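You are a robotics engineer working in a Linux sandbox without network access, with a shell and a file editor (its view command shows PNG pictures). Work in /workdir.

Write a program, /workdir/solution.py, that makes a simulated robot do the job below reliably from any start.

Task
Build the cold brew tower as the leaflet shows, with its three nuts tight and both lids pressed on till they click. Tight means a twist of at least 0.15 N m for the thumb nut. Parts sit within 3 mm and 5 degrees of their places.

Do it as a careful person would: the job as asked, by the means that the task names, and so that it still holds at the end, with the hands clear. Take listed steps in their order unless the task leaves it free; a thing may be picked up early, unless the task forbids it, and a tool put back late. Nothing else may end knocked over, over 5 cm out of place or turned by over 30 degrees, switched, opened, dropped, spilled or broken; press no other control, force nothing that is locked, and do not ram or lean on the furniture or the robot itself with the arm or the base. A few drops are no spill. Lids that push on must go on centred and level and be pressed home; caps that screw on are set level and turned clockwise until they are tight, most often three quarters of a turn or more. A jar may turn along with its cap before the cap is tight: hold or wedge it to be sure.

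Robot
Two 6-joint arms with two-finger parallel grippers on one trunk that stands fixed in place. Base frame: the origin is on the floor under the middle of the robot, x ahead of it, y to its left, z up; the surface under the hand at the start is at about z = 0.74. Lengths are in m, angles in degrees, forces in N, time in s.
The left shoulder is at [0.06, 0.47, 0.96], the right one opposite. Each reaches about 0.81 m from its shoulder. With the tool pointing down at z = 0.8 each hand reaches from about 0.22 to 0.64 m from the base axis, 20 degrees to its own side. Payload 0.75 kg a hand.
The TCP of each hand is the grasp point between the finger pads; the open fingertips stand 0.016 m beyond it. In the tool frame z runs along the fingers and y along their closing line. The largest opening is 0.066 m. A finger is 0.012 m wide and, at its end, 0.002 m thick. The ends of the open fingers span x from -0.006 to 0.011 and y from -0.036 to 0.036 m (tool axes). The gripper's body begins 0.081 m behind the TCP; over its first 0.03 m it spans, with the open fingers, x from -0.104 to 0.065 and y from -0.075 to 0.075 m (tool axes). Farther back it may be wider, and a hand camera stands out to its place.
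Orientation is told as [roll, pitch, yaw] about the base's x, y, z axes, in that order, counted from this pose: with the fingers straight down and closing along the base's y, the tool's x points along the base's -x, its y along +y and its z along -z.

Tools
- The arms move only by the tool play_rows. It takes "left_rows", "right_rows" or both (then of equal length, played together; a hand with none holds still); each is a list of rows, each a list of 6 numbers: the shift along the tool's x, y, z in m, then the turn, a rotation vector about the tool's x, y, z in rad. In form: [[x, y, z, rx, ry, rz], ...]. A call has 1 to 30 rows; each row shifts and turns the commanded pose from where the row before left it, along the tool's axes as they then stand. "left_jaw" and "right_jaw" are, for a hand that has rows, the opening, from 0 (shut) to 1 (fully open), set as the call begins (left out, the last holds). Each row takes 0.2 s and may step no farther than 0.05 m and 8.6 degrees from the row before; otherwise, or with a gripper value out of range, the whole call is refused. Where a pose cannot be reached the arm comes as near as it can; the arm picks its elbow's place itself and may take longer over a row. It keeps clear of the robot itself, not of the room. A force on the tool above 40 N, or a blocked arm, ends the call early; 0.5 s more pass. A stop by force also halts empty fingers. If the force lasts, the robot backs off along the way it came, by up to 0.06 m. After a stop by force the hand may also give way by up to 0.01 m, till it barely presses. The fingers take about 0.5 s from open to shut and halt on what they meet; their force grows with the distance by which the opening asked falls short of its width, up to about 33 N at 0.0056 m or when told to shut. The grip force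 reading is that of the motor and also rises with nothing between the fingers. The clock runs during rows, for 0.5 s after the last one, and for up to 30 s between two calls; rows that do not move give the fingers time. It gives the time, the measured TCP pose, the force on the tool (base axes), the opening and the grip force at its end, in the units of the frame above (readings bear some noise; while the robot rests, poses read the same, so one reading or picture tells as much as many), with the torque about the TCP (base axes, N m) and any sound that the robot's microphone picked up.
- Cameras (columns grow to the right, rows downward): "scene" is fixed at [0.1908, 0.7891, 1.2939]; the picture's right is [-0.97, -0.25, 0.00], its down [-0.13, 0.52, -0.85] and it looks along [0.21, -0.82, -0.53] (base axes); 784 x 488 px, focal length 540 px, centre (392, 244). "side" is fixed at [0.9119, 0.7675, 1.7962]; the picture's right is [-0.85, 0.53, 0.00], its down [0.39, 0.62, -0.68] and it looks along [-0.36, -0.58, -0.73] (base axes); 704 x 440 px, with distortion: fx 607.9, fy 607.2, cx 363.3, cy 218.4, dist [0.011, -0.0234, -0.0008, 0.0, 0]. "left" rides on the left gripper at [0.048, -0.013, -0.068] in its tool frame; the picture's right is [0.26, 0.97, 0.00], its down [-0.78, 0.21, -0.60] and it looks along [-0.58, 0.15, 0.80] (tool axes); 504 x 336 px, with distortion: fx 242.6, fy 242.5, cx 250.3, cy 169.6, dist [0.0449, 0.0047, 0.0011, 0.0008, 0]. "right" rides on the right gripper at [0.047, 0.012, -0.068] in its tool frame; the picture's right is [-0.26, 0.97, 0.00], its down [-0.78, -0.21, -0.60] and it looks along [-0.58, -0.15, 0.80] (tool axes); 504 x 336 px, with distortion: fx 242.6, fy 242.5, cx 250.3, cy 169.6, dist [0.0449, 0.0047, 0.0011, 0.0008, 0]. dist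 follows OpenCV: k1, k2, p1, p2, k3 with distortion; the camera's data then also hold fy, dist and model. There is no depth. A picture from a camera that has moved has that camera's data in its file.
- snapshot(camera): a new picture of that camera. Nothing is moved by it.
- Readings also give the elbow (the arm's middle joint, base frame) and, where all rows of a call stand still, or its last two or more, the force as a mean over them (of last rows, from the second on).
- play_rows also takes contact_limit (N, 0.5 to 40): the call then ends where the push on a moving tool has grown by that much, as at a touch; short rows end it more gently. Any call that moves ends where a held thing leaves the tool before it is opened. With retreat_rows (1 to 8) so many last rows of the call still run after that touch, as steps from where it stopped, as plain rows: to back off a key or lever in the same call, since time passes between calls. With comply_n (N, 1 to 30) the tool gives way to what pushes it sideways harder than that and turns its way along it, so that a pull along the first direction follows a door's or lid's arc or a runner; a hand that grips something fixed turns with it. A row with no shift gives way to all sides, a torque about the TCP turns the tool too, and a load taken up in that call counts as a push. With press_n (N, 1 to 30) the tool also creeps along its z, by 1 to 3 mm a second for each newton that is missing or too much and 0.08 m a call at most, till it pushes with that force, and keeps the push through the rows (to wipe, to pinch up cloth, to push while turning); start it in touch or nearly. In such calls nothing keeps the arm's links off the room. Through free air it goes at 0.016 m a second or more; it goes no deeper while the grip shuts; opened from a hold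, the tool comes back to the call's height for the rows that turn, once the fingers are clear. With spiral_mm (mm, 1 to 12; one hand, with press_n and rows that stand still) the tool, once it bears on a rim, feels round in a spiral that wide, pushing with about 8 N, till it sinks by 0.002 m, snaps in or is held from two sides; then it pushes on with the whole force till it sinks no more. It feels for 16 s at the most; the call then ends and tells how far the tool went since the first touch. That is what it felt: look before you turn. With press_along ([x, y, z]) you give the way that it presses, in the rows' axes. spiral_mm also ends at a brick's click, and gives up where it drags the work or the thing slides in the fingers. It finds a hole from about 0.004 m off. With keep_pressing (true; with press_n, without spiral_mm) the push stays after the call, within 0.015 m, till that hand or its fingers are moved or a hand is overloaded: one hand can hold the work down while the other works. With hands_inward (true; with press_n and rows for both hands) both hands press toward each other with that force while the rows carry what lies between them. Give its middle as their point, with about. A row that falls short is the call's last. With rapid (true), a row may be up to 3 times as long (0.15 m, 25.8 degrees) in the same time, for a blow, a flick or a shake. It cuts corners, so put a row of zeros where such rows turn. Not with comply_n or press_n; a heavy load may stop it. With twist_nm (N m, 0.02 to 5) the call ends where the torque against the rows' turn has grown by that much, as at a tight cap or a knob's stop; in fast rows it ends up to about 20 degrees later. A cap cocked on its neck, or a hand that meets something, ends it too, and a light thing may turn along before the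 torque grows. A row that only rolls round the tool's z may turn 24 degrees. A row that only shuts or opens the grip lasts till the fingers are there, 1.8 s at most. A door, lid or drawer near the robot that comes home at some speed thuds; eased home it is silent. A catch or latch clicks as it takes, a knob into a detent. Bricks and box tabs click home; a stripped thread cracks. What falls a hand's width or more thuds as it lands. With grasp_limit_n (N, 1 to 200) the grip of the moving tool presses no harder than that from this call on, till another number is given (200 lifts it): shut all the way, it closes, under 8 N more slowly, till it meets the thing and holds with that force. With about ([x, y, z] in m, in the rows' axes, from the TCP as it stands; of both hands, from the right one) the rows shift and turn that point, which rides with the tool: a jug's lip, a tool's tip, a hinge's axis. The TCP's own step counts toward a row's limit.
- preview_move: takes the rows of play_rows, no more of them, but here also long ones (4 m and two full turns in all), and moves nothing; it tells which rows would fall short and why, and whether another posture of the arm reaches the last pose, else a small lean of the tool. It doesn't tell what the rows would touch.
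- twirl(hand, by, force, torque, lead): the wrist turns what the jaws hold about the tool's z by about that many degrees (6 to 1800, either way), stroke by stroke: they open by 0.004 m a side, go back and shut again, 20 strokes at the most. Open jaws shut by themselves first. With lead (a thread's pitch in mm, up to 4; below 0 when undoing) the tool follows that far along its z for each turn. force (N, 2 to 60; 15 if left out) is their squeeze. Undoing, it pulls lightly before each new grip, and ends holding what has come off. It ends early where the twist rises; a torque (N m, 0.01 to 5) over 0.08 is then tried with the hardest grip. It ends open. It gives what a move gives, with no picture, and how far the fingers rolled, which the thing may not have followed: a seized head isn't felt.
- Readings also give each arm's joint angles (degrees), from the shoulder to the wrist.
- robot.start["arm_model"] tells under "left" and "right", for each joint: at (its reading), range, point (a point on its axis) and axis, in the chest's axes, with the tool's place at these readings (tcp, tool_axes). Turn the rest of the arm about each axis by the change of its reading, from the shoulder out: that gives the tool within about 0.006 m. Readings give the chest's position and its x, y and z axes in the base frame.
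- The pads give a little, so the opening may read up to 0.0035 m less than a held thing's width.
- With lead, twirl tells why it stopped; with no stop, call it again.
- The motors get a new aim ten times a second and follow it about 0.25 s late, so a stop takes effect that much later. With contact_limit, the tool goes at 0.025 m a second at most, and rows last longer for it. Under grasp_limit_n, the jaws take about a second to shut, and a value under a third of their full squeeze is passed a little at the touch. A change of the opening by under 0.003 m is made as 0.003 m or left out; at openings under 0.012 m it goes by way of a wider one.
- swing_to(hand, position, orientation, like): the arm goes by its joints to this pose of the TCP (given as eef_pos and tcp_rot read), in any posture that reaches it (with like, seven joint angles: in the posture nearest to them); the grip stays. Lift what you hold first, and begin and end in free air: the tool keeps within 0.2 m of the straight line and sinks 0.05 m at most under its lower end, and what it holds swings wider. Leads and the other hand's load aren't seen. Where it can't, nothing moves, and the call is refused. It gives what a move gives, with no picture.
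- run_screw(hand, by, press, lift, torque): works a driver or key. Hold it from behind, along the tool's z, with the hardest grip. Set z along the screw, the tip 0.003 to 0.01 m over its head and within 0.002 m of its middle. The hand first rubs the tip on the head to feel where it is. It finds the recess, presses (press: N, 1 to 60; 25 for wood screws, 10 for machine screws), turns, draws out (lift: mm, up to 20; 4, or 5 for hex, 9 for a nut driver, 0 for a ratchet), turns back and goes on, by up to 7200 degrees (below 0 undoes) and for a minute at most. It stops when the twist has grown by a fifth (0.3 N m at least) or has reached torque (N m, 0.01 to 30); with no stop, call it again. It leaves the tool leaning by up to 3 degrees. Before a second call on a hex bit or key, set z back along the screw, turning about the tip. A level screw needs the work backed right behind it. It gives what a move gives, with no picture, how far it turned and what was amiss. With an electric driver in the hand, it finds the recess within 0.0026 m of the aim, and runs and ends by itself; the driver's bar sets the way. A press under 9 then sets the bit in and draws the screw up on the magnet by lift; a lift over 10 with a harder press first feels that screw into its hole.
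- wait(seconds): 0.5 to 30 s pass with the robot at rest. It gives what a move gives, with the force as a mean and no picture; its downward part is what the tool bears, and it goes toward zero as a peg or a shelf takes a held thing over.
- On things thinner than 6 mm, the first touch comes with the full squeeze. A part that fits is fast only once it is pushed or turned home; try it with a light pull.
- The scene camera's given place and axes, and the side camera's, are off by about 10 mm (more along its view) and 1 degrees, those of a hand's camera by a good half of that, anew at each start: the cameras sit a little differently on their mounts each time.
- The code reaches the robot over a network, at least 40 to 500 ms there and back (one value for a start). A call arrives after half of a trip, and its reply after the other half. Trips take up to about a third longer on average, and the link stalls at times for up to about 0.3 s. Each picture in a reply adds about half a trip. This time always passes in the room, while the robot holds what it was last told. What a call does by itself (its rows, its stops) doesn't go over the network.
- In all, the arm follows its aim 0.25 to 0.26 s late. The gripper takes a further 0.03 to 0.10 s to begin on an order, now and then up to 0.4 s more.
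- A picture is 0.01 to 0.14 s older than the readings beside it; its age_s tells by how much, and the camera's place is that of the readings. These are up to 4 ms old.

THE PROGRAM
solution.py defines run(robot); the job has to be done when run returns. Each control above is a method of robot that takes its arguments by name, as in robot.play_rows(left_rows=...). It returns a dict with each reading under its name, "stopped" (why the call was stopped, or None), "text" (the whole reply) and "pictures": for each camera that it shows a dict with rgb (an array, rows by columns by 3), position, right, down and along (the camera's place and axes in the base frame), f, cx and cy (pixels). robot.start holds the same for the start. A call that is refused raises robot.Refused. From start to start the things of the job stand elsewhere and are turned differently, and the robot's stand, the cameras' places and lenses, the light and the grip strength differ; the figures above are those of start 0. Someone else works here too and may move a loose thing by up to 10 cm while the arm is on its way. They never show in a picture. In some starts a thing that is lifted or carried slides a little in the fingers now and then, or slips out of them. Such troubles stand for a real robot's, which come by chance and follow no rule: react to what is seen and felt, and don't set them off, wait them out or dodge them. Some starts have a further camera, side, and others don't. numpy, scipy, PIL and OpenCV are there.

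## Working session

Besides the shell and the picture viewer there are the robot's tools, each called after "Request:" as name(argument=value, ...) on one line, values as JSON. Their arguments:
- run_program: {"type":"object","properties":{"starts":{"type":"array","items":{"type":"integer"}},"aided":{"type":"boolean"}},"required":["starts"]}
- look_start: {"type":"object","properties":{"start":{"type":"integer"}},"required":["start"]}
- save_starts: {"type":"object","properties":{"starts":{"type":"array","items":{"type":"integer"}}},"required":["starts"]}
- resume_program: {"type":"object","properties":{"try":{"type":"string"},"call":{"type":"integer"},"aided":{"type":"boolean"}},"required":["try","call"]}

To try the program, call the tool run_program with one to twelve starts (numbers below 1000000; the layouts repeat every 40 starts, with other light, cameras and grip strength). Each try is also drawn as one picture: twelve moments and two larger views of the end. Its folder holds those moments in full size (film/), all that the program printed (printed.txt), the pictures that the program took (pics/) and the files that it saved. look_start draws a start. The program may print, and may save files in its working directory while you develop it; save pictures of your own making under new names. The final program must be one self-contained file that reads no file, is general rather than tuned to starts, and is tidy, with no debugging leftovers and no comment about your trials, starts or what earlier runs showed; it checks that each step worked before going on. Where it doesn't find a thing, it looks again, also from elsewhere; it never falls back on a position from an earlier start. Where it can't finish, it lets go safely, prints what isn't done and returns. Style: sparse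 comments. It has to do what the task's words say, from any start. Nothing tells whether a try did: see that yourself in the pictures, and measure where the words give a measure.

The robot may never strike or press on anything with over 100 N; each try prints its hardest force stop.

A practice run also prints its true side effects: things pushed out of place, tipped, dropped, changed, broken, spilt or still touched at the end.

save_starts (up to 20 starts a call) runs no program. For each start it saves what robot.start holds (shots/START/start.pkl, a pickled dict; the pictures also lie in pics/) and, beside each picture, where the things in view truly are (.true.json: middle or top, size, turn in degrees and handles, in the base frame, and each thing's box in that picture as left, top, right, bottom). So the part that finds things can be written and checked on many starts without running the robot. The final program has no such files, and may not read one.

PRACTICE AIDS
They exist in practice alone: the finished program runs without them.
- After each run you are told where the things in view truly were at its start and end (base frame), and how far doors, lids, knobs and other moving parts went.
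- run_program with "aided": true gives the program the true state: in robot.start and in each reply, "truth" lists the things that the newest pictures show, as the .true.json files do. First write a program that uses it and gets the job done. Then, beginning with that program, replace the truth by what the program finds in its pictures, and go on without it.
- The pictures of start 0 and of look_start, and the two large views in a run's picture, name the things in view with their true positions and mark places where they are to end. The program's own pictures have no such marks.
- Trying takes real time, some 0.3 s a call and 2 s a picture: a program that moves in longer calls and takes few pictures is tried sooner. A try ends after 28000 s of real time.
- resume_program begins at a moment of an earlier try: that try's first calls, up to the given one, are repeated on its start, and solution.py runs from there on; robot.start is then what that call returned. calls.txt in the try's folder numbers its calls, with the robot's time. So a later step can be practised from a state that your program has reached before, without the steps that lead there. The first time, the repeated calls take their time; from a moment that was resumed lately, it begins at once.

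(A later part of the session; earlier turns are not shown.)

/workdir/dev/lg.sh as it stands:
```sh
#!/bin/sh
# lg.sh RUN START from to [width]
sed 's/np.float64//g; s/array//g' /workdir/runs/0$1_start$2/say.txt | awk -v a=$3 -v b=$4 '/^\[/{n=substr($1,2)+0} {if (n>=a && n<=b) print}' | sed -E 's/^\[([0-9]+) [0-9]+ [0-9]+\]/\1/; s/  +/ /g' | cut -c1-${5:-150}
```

```bash
cd /workdir; grep "leant\|blocked\|passed its limit\|thud" runs/02[479]_*/say.txt | cut -c1-230; dev/lg.sh 29 76 1040 1290 | grep -v "viewp" | cut -c1-170
```

```text
runs/024_start58/say.txt:[596 1124 1253] ODD play_rows {'heard': 'thud, thud'}
runs/024_start59/say.txt:[379 814 893] ODD play_rows {'the right wrist leant on something, up to 11 N': '', 'heard': 'snap'}
runs/024_start59/say.txt:[380 816 895] ODD play_rows {'the right wrist leant on something, up to 7 N': ''}
runs/024_start61/say.txt:[579 1303 1272] ODD play_rows {'stopped': 'stopped in row 27 (left hand): the held thing left the tool; the commanded pose is now the measured one', 'heard': 'thud', 'stopped in row 27 (left hand)': 'the h
runs/027_start63/say.txt:[369 760 875] ODD play_rows {'stopped': 'stopped in row 17 (right hand): the force on the tool passed its limit at 40 N (the readings are from after the stop) (hand on the other arm); the commanded pose is
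runs/027_start63/say.txt:[369 760 875] TROUBLE Halted('stopped in row 17 (right hand): the force on the tool passed its limit at 40 N (the readings are from after the stop) (hand on the other arm); the commanded pose is now the me
runs/027_start66/say.txt:[292 590 648] ODD play_rows {'stopped': 'stopped in row 4 (right hand): the arm was blocked; the commanded pose is now the measured one', 'the right wrist leant on something, up to 14 N': '', 'stopped in r
runs/027_start66/say.txt:[292 590 648] TROUBLE Halted('stopped in row 4 (right hand): the arm was blocked; the commanded pose is now the measured one')
runs/027_start67/say.txt:[475 996 1069] ODD play_rows {'the right wrist leant on something, up to 6 N': ''}
runs/027_start67/say.txt:[476 998 1071] ODD wait {'the right wrist leant on something, up to 6 N': ''}
runs/027_start67/say.txt:[478 1002 1080] ODD play_rows {'the right wrist leant on something, up to 7 N': ''}
runs/027_start67/say.txt:[479 1003 1082] ODD swing_to {'the right wrist leant on something, up to 6 N': ''}
runs/027_start67/say.txt:[480 1008 1089] ODD play_rows {'the right wrist leant on something, up to 6 N': ''}
runs/027_start67/say.txt:[481 1010 1092] ODD play_rows {'the right wrist leant on something, up to 6 N': ''}
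runs/027_start67/say.txt:[484 1013 1099] ODD play_rows {'the right wrist leant on something, up to 5 N': ''}
runs/027_start69/say.txt:[167 389 441] ODD play_rows {'the left wrist leant on something, up to 5 N': ''}
runs/027_start69/say.txt:[175 398 451] ODD play_rows {'the left wrist leant on something, up to 4 N': ''}
runs/027_start69/say.txt:[176 400 454] ODD play_rows {'the left wrist leant on something, up to 4 N': ''}
runs/027_start69/say.txt:[367 835 947] ODD play_rows {'heard': 'thud'}
1040 lower -2 [-0.12 0.66 0.97] [-0.8 -0.7 4.3]
1047 tower 0.78 [0.79 0.77] [149. 120.] [-0.62 -0.51 -0.88] [-0. -0.02 -0.24] 0.31 arms [-1.05 -0.32 -0.7 ]
1047 CHECK shelf 1.23 [0.23 0.77 0.05] [0.17 0.14]
1047 CHECKPOINT 13
1047 ===== nut
1053 inspect nut 1.15 [-1.39 -0.67 1.82] [510.28 29.48 746.14]
1053 plan nut left 0.94 (0.0, 50, 0.0102, ([-32., 58., 68., -66., 45., 104.]))
1057 last look 0.72 89.0 1.08 [-0.17 -0.06 0.35]
1059 reach [ 1.76 -0.92 0.3 ] [-5.2 3.2 4. ]
1060 reach [ 1.03 -0.9 -0.32] [ 5.5 -3.5 -3.9]
1061 reach [ 0.44 -0.34 -0.27] [ 7.5 -4.6 -3.6]
1062 grip 24.4 [-0.13 0.16 0.02]
1064 in hand 2 [0.65 0.92] 0.98 [105.] pad [ 0.18 -3.22 -3.27] foot [ 0.14 -1.81 -3.56] [ 0.1 5.22 -0.11] 24.4 arms [0. 0. 0.]
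1064 bring 1.24 [[-57.0, 36.0, 61.0, -21.0, 30.0, 27.0], [-57.0, 37.0, 63.0, -24.0, 27.0, 29.0]]
1067 in hand 1 [0.98] 1.0 [106.] pad [ 0.07 -0.29 0.04] foot [ 0.06 -0.23 0.02] [ 0.02 0.23 -0.03] 24.4 arms [0. 0. 0.]
1075 in hand 1 [0.87] 0.86 [105. 68. 80.] pad [0.01 0.13 0.14] foot [0.31 0.03 0.19] [-0.98 -0.42 0.55] 24.4 arms [ 0.31 -1.4 -5.18]
1075 gauge 185/249 37/58 313/467 [0.46 0.75 0.71] tower [ 0.63 -0.76 -4.34] [ 0.01 0.03 -0.54] local [-0.92 -0.85 -0.07] foot [-0.3 0.64 0.25]
1075 off [-2.64 2.3 23.32] 1.6 1.23
1080 probed [0.18 0.09 6.67] [ 1.42 0.8 -2.72] [0.5 0.1 1. ]
1086 in hand 1 [0.89] 0.89 [105. 72. 62.] pad [0.02 0.08 0.43] foot [-0.05 0.46 0.34] [ 0.3 1.5 -0.08] 24.4 arms [-0.07 -1.71 -3.71]
1086 gauge 189/238 8/12 262/458 [0.23 0.7 0.77] tower [ 0.67 -0.4 0.8 ] [ 0. -0. 0.28] local [-0.33 0.06 -0. ] foot [-0.01 0.09 -0.01]
1086 in? [ 0.57 -1.24 1.29]
1093 in hand 1 [0.87] 0.86 [105. 62. 73.] pad [ 0.17 0.22 -0.41] foot [ 0.3 0.36 -0.43] [-0.38 0.52 0.35] 24.4 arms [ 0.28 -0.96 -4.64]
1093 gauge 183/240 43/62 305/478 [0.29 0.76 0.72] tower [ 1.93 1.8 -0.63] [-0.04 0.01 1.68] local [0.08 0.52 0.93] foot [ 0.09 -0.36 0.01]
1093 off [-1.83 -2.33 17.72] 2.0 1.21
1100 probed [ 1.36 -0.15 9.25] [ 1.45 -0.1 -1.23] [-0.4 1.4 4.7]
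1106 in hand 1 [0.91] 0.93 [85. 70. 61.] pad [-0.15 0.15 0.37] foot [-0.13 0.61 0.28] [0.33 1.87 0.45] 24.4 arms [ 0.41 -1.76 -3.57]
1106 gauge 177/217 8/14 278/457 [0.33 0.73 0.73] tower [-0.36 -1.11 0.64] [-0. -0.01 -0.19] local [-0.66 -0.09 -0. ] foot [-0.04 -0.14 0.01]
1106 in? [ 0.56 -1.26 1.68]
1113 in hand 7 [0.79 0.78 0.74 0.75 0.45 0.4 0.74] 0.64 [92. 65. 74.] pad [-0.01 -0.04 -0.15] foot [ 0.14 -0.52 -0.01] [-0.51 -1.94 0.25] 24.4 arms [ 
1113 gauge 174/242 45/62 305/466 [0.34 0.72 0.74] tower [ 1.73 1.6 -0.43] [-0.03 -0. 0.92] local [-0.23 0.48 0.73] foot [ 0.15 0.13 -0.01]
1113 off [-0.17 -2.32 18.73] 0.5 1.21
1120 probed [-1.11 0.15 8.74] [ 0.84 0.47 -3.43] [ 1. -2.1 2.2]
1126 in hand 1 [0.93] 0.91 [85. 72. 61.] pad [-0.29 0.02 0.08] foot [-0.17 0.43 -0.01] [-0.12 1.63 0.52] 24.4 arms [ 0.2 -1.19 -3.6 ]
1126 gauge 171/220 10/13 258/448 [0.21 0.74 0.8 ] tower [ 0.18 -1.24 -0.15] [0.01 0.01 0.17] local [-0.15 -0.17 0. ] foot [-0.01 -0.35 0.11]
1126 in? [ 1.1 -1.22 0.88]
1133 in hand 7 [0.85 0.82 0.81 0.81 0.44 0.42 0.77] 0.74 [106. 72. 78.] pad [ 0.07 -0.04 -0.4 ] foot [ 0.06 -0.31 -0.33] [ 0.02 -1.05 -0.06] 24.4 arms
1133 gauge 195/253 7/14 416/651 [0.3 0.75 0.76] tower [0.13 0.19 0.97] [-0.05 -0.05 0.33] local [0.11 0.17 0. ] foot [-0.04 -0.55 0.02]
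1133 off [-1.63 2.62 1.92] 1.2 1.21
1140 probed [-3.01 1.03 2.45] [ 3.36 2.47 -2.27] [-0.6 0.8 2. ]
1146 in hand 7 [0.84 0.8 0.74 0.73 0.62 0.28 0.74] 0.78 [114. 81. 75.] pad [-0.28 -0.5 -2.05] foot [-0.15 0.56 -2.3 ] [0.06 3.6 0.72] 24.4 arms [ 0.48
1146 gauge 195/257 9/16 401/656 [0.22 0.68 0.81] tower [ 3.36 -0.27 -1.24] [-0.01 0.06 1.05] local [-0.59 -0.18 0. ] foot [-0.1 -0.08 0.02]
1146 in? [ 1.65 -1.03 3.13]
1153 in hand 7 [0.83 0.82 0.77 0.78 0.46 0.38 0.75] 0.83 [115. 80. 88.] pad [-0.06 -0.1 -2.01] foot [ 0.32 -1.09 -1.73] [-1.33 -3.11 0.18] 24.4 arms [
1153 gauge 203/277 8/13 351/644 [0.3 0.44 0.77] tower [-1.81 -1.23 1.57] [ 0.04 -0.09 -0.97] local [-0.11 0.13 -0. ] foot [0.04 0.07 0. ]
1153 off [-2.18 3.32 2.22] 1.9 1.25
1160 probed [-0.08 0.28 7.86] [-1.47 -1.31 -0.28] [ 0. -0.9 2.9]
1166 in hand 7 [0.78 0.78 0.8 0.74 0.61 0.34 0.75] 0.76 [122. 88. 79.] pad [-0.16 -0.27 -0.95] foot [-0.07 0.51 -1.13] [0.47 2.32 0.82] 24.4 arms [ 0.
1166 gauge 208/290 25/36 400/648 [0.29 0.68 0.76] tower [ 3.13 1.31 -1.57] [-0.02 0.06 0.57] local [-0.44 0.03 0.16] foot [-0.19 -0.01 -0.04]
1166 in? [7.21 2.36 2.3 ]
1173 in hand 7 [0.84 0.81 0.79 0.77 0.51 0.49 0.76] 0.8 [118. 87. 94.] pad [ 0.05 -0.18 -0.14] foot [ 0.3 0.01 -0.19] [-0.39 0.54 0.63] 24.4 arms [ 0.
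1173 gauge 216/299 38/62 392/604 [0.3 0.75 0.66] tower [ 0.75 0.77 -0.31] [-0.02 0.03 0.06] local [-0.31 -0.4 0.37] foot [-0.02 -0.04 0. ]
1173 off [-4.5 -2.66 22.41] 3.2 1.21
1181 probed [ 0.96 -0.89 7.7 ] [ 1.34 -0.58 -1.99] [-1.6 2. 3.9]
1187 in hand 7 [0.78 0.77 0.75 0.73 0.63 0.47 0.71] 0.8 [103. 93. 79.] pad [ 0.13 1.4 -0.78] foot [ 0.31 2.14 -0.9 ] [-0.29 2.04 0.45] 23.8 arms [ 0.4
1187 gauge 194/274 11/16 398/635 [0.21 0.72 0.74] tower [0.78 0.49 0.5 ] [-0.01 0.02 -0.2 ] local [-0.74 -0.21 -0. ] foot [-0.13 -0.11 -0.01]
1187 in? [ 0.66 -1.26 2.03]
1194 in hand 1 [0.88] 0.88 [125. 76. 90.] pad [-0.07 0.66 -0.34] foot [ 0.11 0.23 -0.27] [ 0.11 -1.15 0.63] 23.8 arms [ 0.54 -1.58 -4.14]
1194 gauge 212/281 12/16 374/593 [0.32 0.75 0.69] tower [ 0.4 1.75 -0.23] [-0.05 -0. 0.82] local [-0.7 -0.17 -0. ] foot [-0.12 -0.14 -0.06]
1194 off [-0.76 0.14 2.84] 2.5 1.21
1202 ODD play_rows {'stopped': 'stopped in row 3 (left hand): the held thing left the tool; the commanded pose is now the measured one', 'stopped in r
1202 DROPPED nut [ 424.66 -119.52 977.25] 0.0 stopped in row 3 (left hand): the held thing left the tool; the commanded pose is now the measured one
1202 TROUBLE Halted('the nut has slipped from the fingers')
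1212 tower 0.82 [0.8 0.84] [812. 797.] [1.94 3.14 1.02] [ 0.05 -0.03 1.83] 0.19 arms [-0.51 0.01 -2.69]
1212 tower 0.82 [0.8 0.84] [812. 797.] [0.02 0.04 0.56] [ 0.03 -0.02 -0. ] 0.23 arms [-0.5 0.04 -2.24]
1212 tower 0.82 [0.8 0.83] [812. 797.] [0. 0.01 0.31] [ 0.02 -0.01 -0. ] 0.26 arms [-0.5 0.05 -1.99]
1216 tower 0.79 [0.78 0.8 ] [158. 162.] [-0.28 -0.78 0.39] [ 0.08 -0.02 -0.32] 0.33 arms [-1.16 -0.87 -1.06]
1216 CHECK nut 0.85 [-0.38 1.22 -0.27] [-0.15 0.15]
1218 screw right 0 205 hold 0.07
1223 tower 0.64 [0.64] [681.] [ 0.92 0.45 -0.02] [-0.08 -0.08 0.75] 0.32 arms [0. 0. 0.]
1225 post left 17.2
1228 nut seen [-0.14 -1.53 0. ]
1231 nut seen [ 1.24 -0.59 0. ]
1234 turn 159 of 200 False h 235.4 tz 0.081 23.4 [9.1 5.5 4.3] 
1237 nut seen [ 1.35 -1.64 -0. ]
1240 turn 159 of 200 False h 234.5 tz 0.07 23.4 [4.2 2.4 0.8] 
1243 nut seen [ 1.7 -3.1 -0. ]
1246 turn 159 of 200 False h 234.2 tz 0.07 23.8 [ 2.2 -0.7 -4.1] 
1249 nut seen [ 0.96 -2.6 -0. ]
1252 turn 159 of 200 False h 234.0 tz 0.082 23.8 [7.1 5.9 2.2] 
1255 nut seen [ 0.95 -2.52 -0. ]
1258 turn 160 of 200 False h 233.2 tz 0.1 23.4 [6.5 5.4 1.3] 
1261 nut seen [ 0.63 -2.38 -0. ]
1264 turn 160 of 200 False h 232.8 tz 0.04 23.8 [ 6.2 5.8 -0.2] 
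1267 nut seen [ 0.3 -2.23 -0. ]
1270 turn 159 of 200 False h 232.1 tz 0.091 23.8 [7.6 6.1 4.2] 
1273 nut seen [ 0.18 -2.06 -0. ]
1276 turn 159 of 200 False h 231.2 tz 0.08 23.4 [ 4.8 4.6 -1.3] 
1279 nut seen [ 0.26 -2.32 -0. ]
1282 turn 159 of 200 False h 231.1 tz 0.13 23.8 [5.7 4.4 1.3] 
1285 nut seen [-0.29 -2.25 -0. ]
1288 turn 160 of 200 False h 230.3 tz 0.05 23.8 [-0.1 0.1 -4.6] 
```

```bash
cd /workdir; for d in runs/027_* runs/029_*; do echo "== $d"; awk '/=====/{p=($NF=="nut")} p&&/=====/{printf "\n  nut:"} p&&/in\?/{s=$0; sub(/.*in\? /,"",s); gsub(/ +/," ",s); printf " %s", s} p&&/TROUBLE/{printf " TROUBLE"} p&&/CHECK nut/{s=$0; sub(/.*CHECK nut/,"",s); gsub(/ +/," ",s); printf " C%s", s}' $d/say.txt | cut -c1-330; echo; done | grep -v '^$'
```

```text
== runs/027_start63
  nut: [ 1.95 -4.04 0.15] C 0.87 [-0.42 0.83 -0.27] [-0.3 0.05]
  nut: [ 2.07 -3.14 0.25] C 0.65 [ 0.16 0.91 -0.35] [0.27 0.6 ]
  nut: [ 0.61 -3.86 0.84] C 1.03 [ 0.39 -0.49 -0.21] [0.21 0.95]
== runs/027_start64
  nut: [0.59 0.36 0.52] [ 1.93 -3.41 1.42] C 0.87 [-0.32 -0.79 -0.25] [0.29 0.18]
  nut: [0.54 1.48 0.73] [1.03 1.01 0.57] [1.04 0.53 0.81] [ 1.39 -3.44 0.73] C 1.11 [ 0.56 0.65 -0.39] [0.01 1.24]
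  nut: [ 1.21 -2.58 1.01] C 0.97 [ 0.42 0.21 -0.22] [-0.87 -0.13]
== runs/027_start65
  nut: [ 1.44 -0.62 1. ] [ 1.62 -0.16 0.67] [ 1.49 -3.55 0.22] C 0.94 [-0.05 0.08 0.04] [-1.09 -0.05]
  nut: [ 0.9 -3.22 0.57] C 0.69 [-0.29 0.61 -0.37] [0.23 0.69]
  nut: TROUBLE
== runs/027_start66
== runs/027_start67
  nut: TROUBLE TROUBLE [ 0.66 -0.86 3.61] [ 0.92 -2.86 0.99] C 0.94 [-0.01 0.26 -0.62] [-0.94 0.27]
  nut: TROUBLE [ 3.27 -3.25 0.51] C 1.01 [-0.8 -0.15 -0.23] [-0.67 0.66]
  nut: [ 2.51 -2.54 1.47] C 1.02 [ 0.31 -1.13 0.01] [-1.13 -0.43]
== runs/027_start68
  nut: [ 1.7 -1.6 0.31] [ 1. -1.78 1.04] C 1.07 [ 0.54 -0.56 -0.15] [ 0.6 -0.27]
  nut: TROUBLE TROUBLE TROUBLE [ 2.6 -3.24 4.12] C 1.05 [ 1.38 0.59 -0.27] [ 0.37 -0.03]
  nut: [ 0.15 -4.05 0.07] C 1.13 [ 0.09 0.59 -0.48] [-0.55 0.31]
== runs/027_start69
  nut: [ 1.49 -2.54 0.56] C 0.86 [ 0.28 2.02 -0.17] [0.37 0.31]
  nut: [5.16 0.11 1.08] [ 0.98 -3.11 0.85] C 1.13 [-0.31 1.47 -0.28] [0.13 1.4 ]
  nut: [ 0.65 -2.68 1.38] C 0.95 [-0. 1.25 -0.21] [0.5 0.12]
== runs/027_start70
== runs/027_start71
  nut: [ 1.1 -4.02 0.82] C 1.0 [-1.07 0.31 0.02] [-0.33 0.56]
  nut: [ 1.35 -3.45 1.86] C 1.17 [-1.28 0.5 -0.01] [-1.12 0.42]
  nut: [ 6.84 -0.45 1.77] [ 3.98 -1.72 3.66] [ 2.35 -3.52 0.11] C 1.01 [-1.62 1.02 -0.61] [-0.87 0.01]
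== runs/027_start72
  nut: [ 2.48 -3.62 1.5 ] C 0.89 [ 0.04 0.82 -0.38] [-0.51 1.31]
  nut: [ 3.18 -3.13 1.25] C 0.63 [-0.53 -0.15 -0.11] [0.58 0.87]
  nut: [ 3.42 -3.5 1.07] C 0.89 [ 0.53 -0.95 -0.3 ] [0.17 0.11]
== runs/027_start73
  nut: [ 1.35 -3.62 0.51] C 1.0 [0.61 0.16 0.17] [-0.11 0.26]
  nut: [ 1.72 -3.72 0.91] C 1.01 [ 1.24 1.7 -0.04] [0.66 0.94]
  nut: [ 2.49 -4.49 0.77] C 1.05 [ 0.4 -0.32 -0.19] [ 0.08 -0.08]
== runs/027_start74
  nut: [ 1.33 -4.31 1.03] C 0.96 [-0.01 -0.09 -0.05] [-0.08 0.34]
  nut: [ 2.25 -3.48 1.08] C 0.82 [-0.26 0.86 -0.06] [0.06 0.75]
  nut: [ 1.55 -3.77 0.69] C 1.01 [ 0.21 0.73 -0.11] [-0.52 0.31]
== runs/029_start106
  nut: [ 2.95 -2.71 0.29] C 1.01 [0.75 1.18 0.11] [-1.1 -0.34] C 1.12 [-0.07 -0.01 0.01] [0.13 0.26]
  nut: [ 0.73 -4.08 1.03] C 0.94 [-0.33 0.56 0.01] [-0.24 0.31] C 0.97 [ 0.16 0.52 -0.4 ] [-0.33 0.05]
  nut: [ 0.43 -2.98 0.83] C 0.86 [ 0.72 0.01 -0.41] [-0.42 0.49] C 0.97 [ 0.74 -0.9 -0.48] [-0.08 0.83]
== runs/029_start75
== runs/029_start76
  nut: [ 0.57 -1.24 1.29] [ 0.56 -1.26 1.68] [ 1.1 -1.22 0.88] [ 1.65 -1.03 3.13] [7.21 2.36 2.3 ] [ 0.66 -1.26 2.03] TROUBLE C 0.85 [-0.38 1.22 -0.27] [-0.15 0.15] C 1.12 [-0.32 0.22 -0.01] [-0.01 -0.3 ]
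  nut: [ 0.68 -2.78 0.86] C 0.76 [ 0.55 0.94 -0.38] [-0.38 0.64] C 0.92 [ 0.09 0.42 -0.62] [0.18 0.57]
  nut: [ 0.61 -0.89 3.99] [ 0.52 -1.12 3.6 ] [1.61 0.75 2.9 ] [ 1.9 -1.48 1.16] [1.38 1.01 1.18] [ 0.46 -1.33 0.89] [ 1.22 -1.5 0.68] [2.69 0.98 0.82] [ 2.24 -1.36 0.6 ] [ 0.9 -1.21 1.09] [4.5 2.14 1.92] [ 0.56 -1.19 1.19] [ 2.39 -1.29 0.61] [ 1.63 -1.27 0.17] [ 3.35 -0.75 0.92] [4.54 1.98 0.85] TROUBLE [ 0.98 -1.35 1.27] [ 0.79
== runs/029_start77
== runs/029_start78
== runs/029_start79
  nut: TROUBLE [ 1.67 -4.34 0.38] C 0.99 [ 0.67 1.34 -0.3 ] [-0.46 0.35] C 1.04 [ 0.56 -0.15 -0.14] [-0.64 0.8 ]
  nut: [ 1.81 -2.8 1.8 ] C 0.97 [ 0.6 1.05 -0.12] [-0.63 0.66] C 0.86 [ 0.92 0.58 -0.38] [-0.92 0.65]
  nut: [ 3.49 -0.61 0.77] [ 1.86 -3.55 0.4 ] C 1.03 [ 0.53 -0.12 -0.1 ] [0.15 0.55] C 0.92 [ 0.35 -0.39 -0.3 ] [0.59 0.85]
== runs/029_start81
  nut: [ 1.63 -2.05 0.42] C 0.84 [-0.14 0.04 0.03] [-0.43 0.76] C 0.9 [ 0.15 -0.33 -0.14] [-0.12 0.85]
  nut: [ 1.59 -3.39 0.71] C 0.66 [-0.23 0.02 -0.33] [-0.52 0.45] C 0.93 [ 0.16 0.76 -0.43] [0.02 0.72]
  nut: TROUBLE [ 2.16 -2.85 0.84] C 0.88 [-0.08 -0.16 -0.08] [0.89 0.31] C 1.09 [ 0.2 0.22 -0.56] [-0.74 0.25]
== runs/029_start83
  nut: [ 1.49 -3.07 0.22] C 1.09 [-0.93 0.75 -0.5 ] [0.25 0.78] C 1.04 [-0.55 -0.08 -0.06] [0.44 0.17] TROUBLE C 0.99 [-0.94 0.29 -0.02] [ 0.82 -0.15]
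  nut: [ 1.86 -2.75 0.47] C 1.01 [-0.42 1.17 -0.15] [-1.15 0. ] TROUBLE C 0.97 [-0.32 0.74 -0.33] [-0.33 0.64]
  nut: [ 1.38 -3.14 0.32] C 1.09 [-0.31 -0.4 -0.11] [-0.23 0.12] C 1.04 [ 0.87 -0.65 -0.72] [-1.67 0.54]
== runs/029_start85
  nut: [ 3.21 -4.14 0.36] C 0.97 [-0.21 -0.53 -0.14] [0.38 0.59] C 0.95 [-0.04 -0.95 -0.52] [0.63 0.42]
  nut: [ 1.33 -3.61 0.52] C 0.91 [ 0.25 -0.13 -0.25] [-1.38 -0.57] C 0.8 [ 0.84 -0.76 -0.6 ] [0.05 0.47]
  nut: [ 3.43 -4.05 0.45] C 0.97 [ 0.36 -0.94 0.15] [-0.44 -0.42] C 0.97 [-0.45 -1.27 -0.67] [0.41 0.13]
== runs/029_start87
  nut: [ 1.33 -3.16 0.29] C 1.0 [ 0.03 -0.41 -0.09] [0.33 0.77] C 0.98 [-0.09 -0.25 -0.02] [0.01 0.6 ]
  nut: [ 0.45 -3.28 1.15] C 1.08 [ 0.34 -0.88 -0.1 ] [-1.09 0.2 ] C 1.12 [ 0.1 -0.52 -0.39] [0.07 0.86]
  nut: [ 1.7 -3.2 0.02] C 1.02 [ 1.61 -1.37 -0.02] [-1. -0.] C 0.94 [ 0.25 -0.49 -0.4 ] [-0.4 0.18]
== runs/029_start90
== runs/029_start91
```

```bash
cd /workdir; python3 dev/ks.py 29:76:1086:gauge 29:76:1126:gauge size=420 zoom=110 cols=3
```

```text
(no output)
```

View /workdir/pics/m.png

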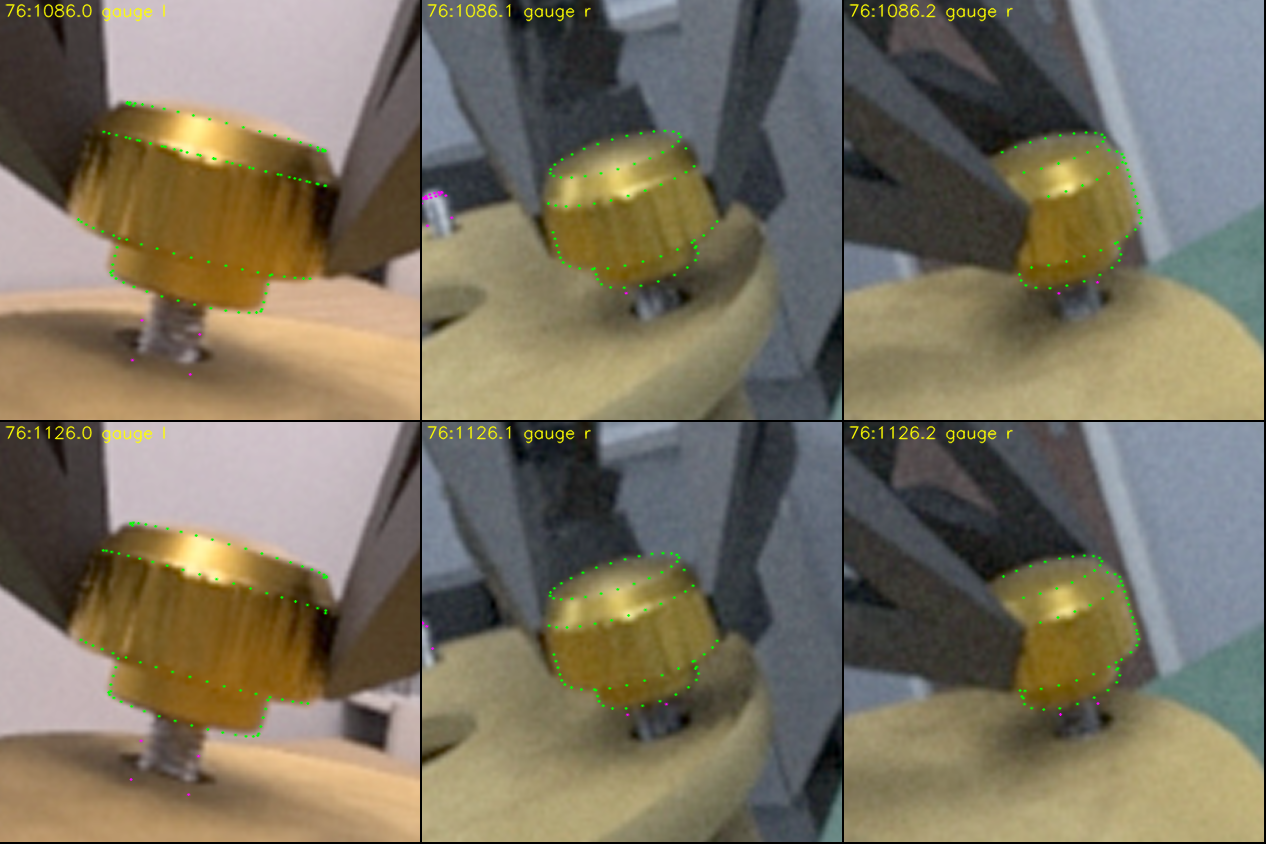

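```bash
cd /workdir; ls; wc -l src/*.py; ls dev runs | head -120
```

```text
__pycache__
dev
pics
runs
shots
solution.py
src
src_024
src_027
src_029
start0
t_geo.py
t_list.py
   193 src/a_kin.py
   173 src/b_space.py
   196 src/c_arm.py
   285 src/d_view.py
    97 src/e_parts.py
   206 src/f_fit.py
   133 src/g_find.py
   175 src/h_bench.py
    80 src/i_grips.py
   318 src/j_hands.py
   604 src/k_tower.py
  2460 total
dev:
a1.py
a2.py
a3.py
a4.py
a5.py
a6.py
a7.py
b1.pkl
b11.pkl
b14.pkl
b17.pkl
b20.pkl
b26.pkl
b3.pkl
b31.pkl
b5.pkl
b7.pkl
base.py
c1.pkl
c1.py
c2.py
c3.py
c4.py
c5.py
cal0.py
chk1.py
co.py
co2.py
co3.py
d0.py
d1.py
d2.py
d3.py
d4.py
design.py
dry.py
e.py
e1.py
e2.py
ed.py
ed1.py
ed2.py
ed3.py
ed4.py
ed5.py
ed6.py
ex2.py
ex3.py
ex4.py
fake0.py
fake1.py
fake2.py
fake3.py
fr1.py
fr2.py
full.py
fx.py
fy.py
g1.py
g2.py
g3.py
g4.sh
ga.pkl
ga.py
gb.py
h1.py
h2.py
h3.py
h4.py
h5.py
h6.py
harness.py
hz.py
kin.py
ks.py
kv.py
lg.sh
lib.py
m1.py
mem.sh
mk.sh
mont.py
mt.py
n1.py
noscrew.py
p1.py
p2.py
pl.py
plot.py
pre.py
prep.py
q.py
r1.py
r2.py
rg.py
rt.py
s1.py
s2.py
seq.py
sfm0.py
sfm1.py
sfm2.py
sfm2_005_start0.pkl
sfm3.py
sfm3_005_start0.pkl
sfm4.py
sfm4_005_start0.pkl
sfm5.py
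sh.py
sl.py
slips.py
t.py
t_cal.py
tm.py
tr.py
v1.py
v2.py
v3.py
v4.py
```

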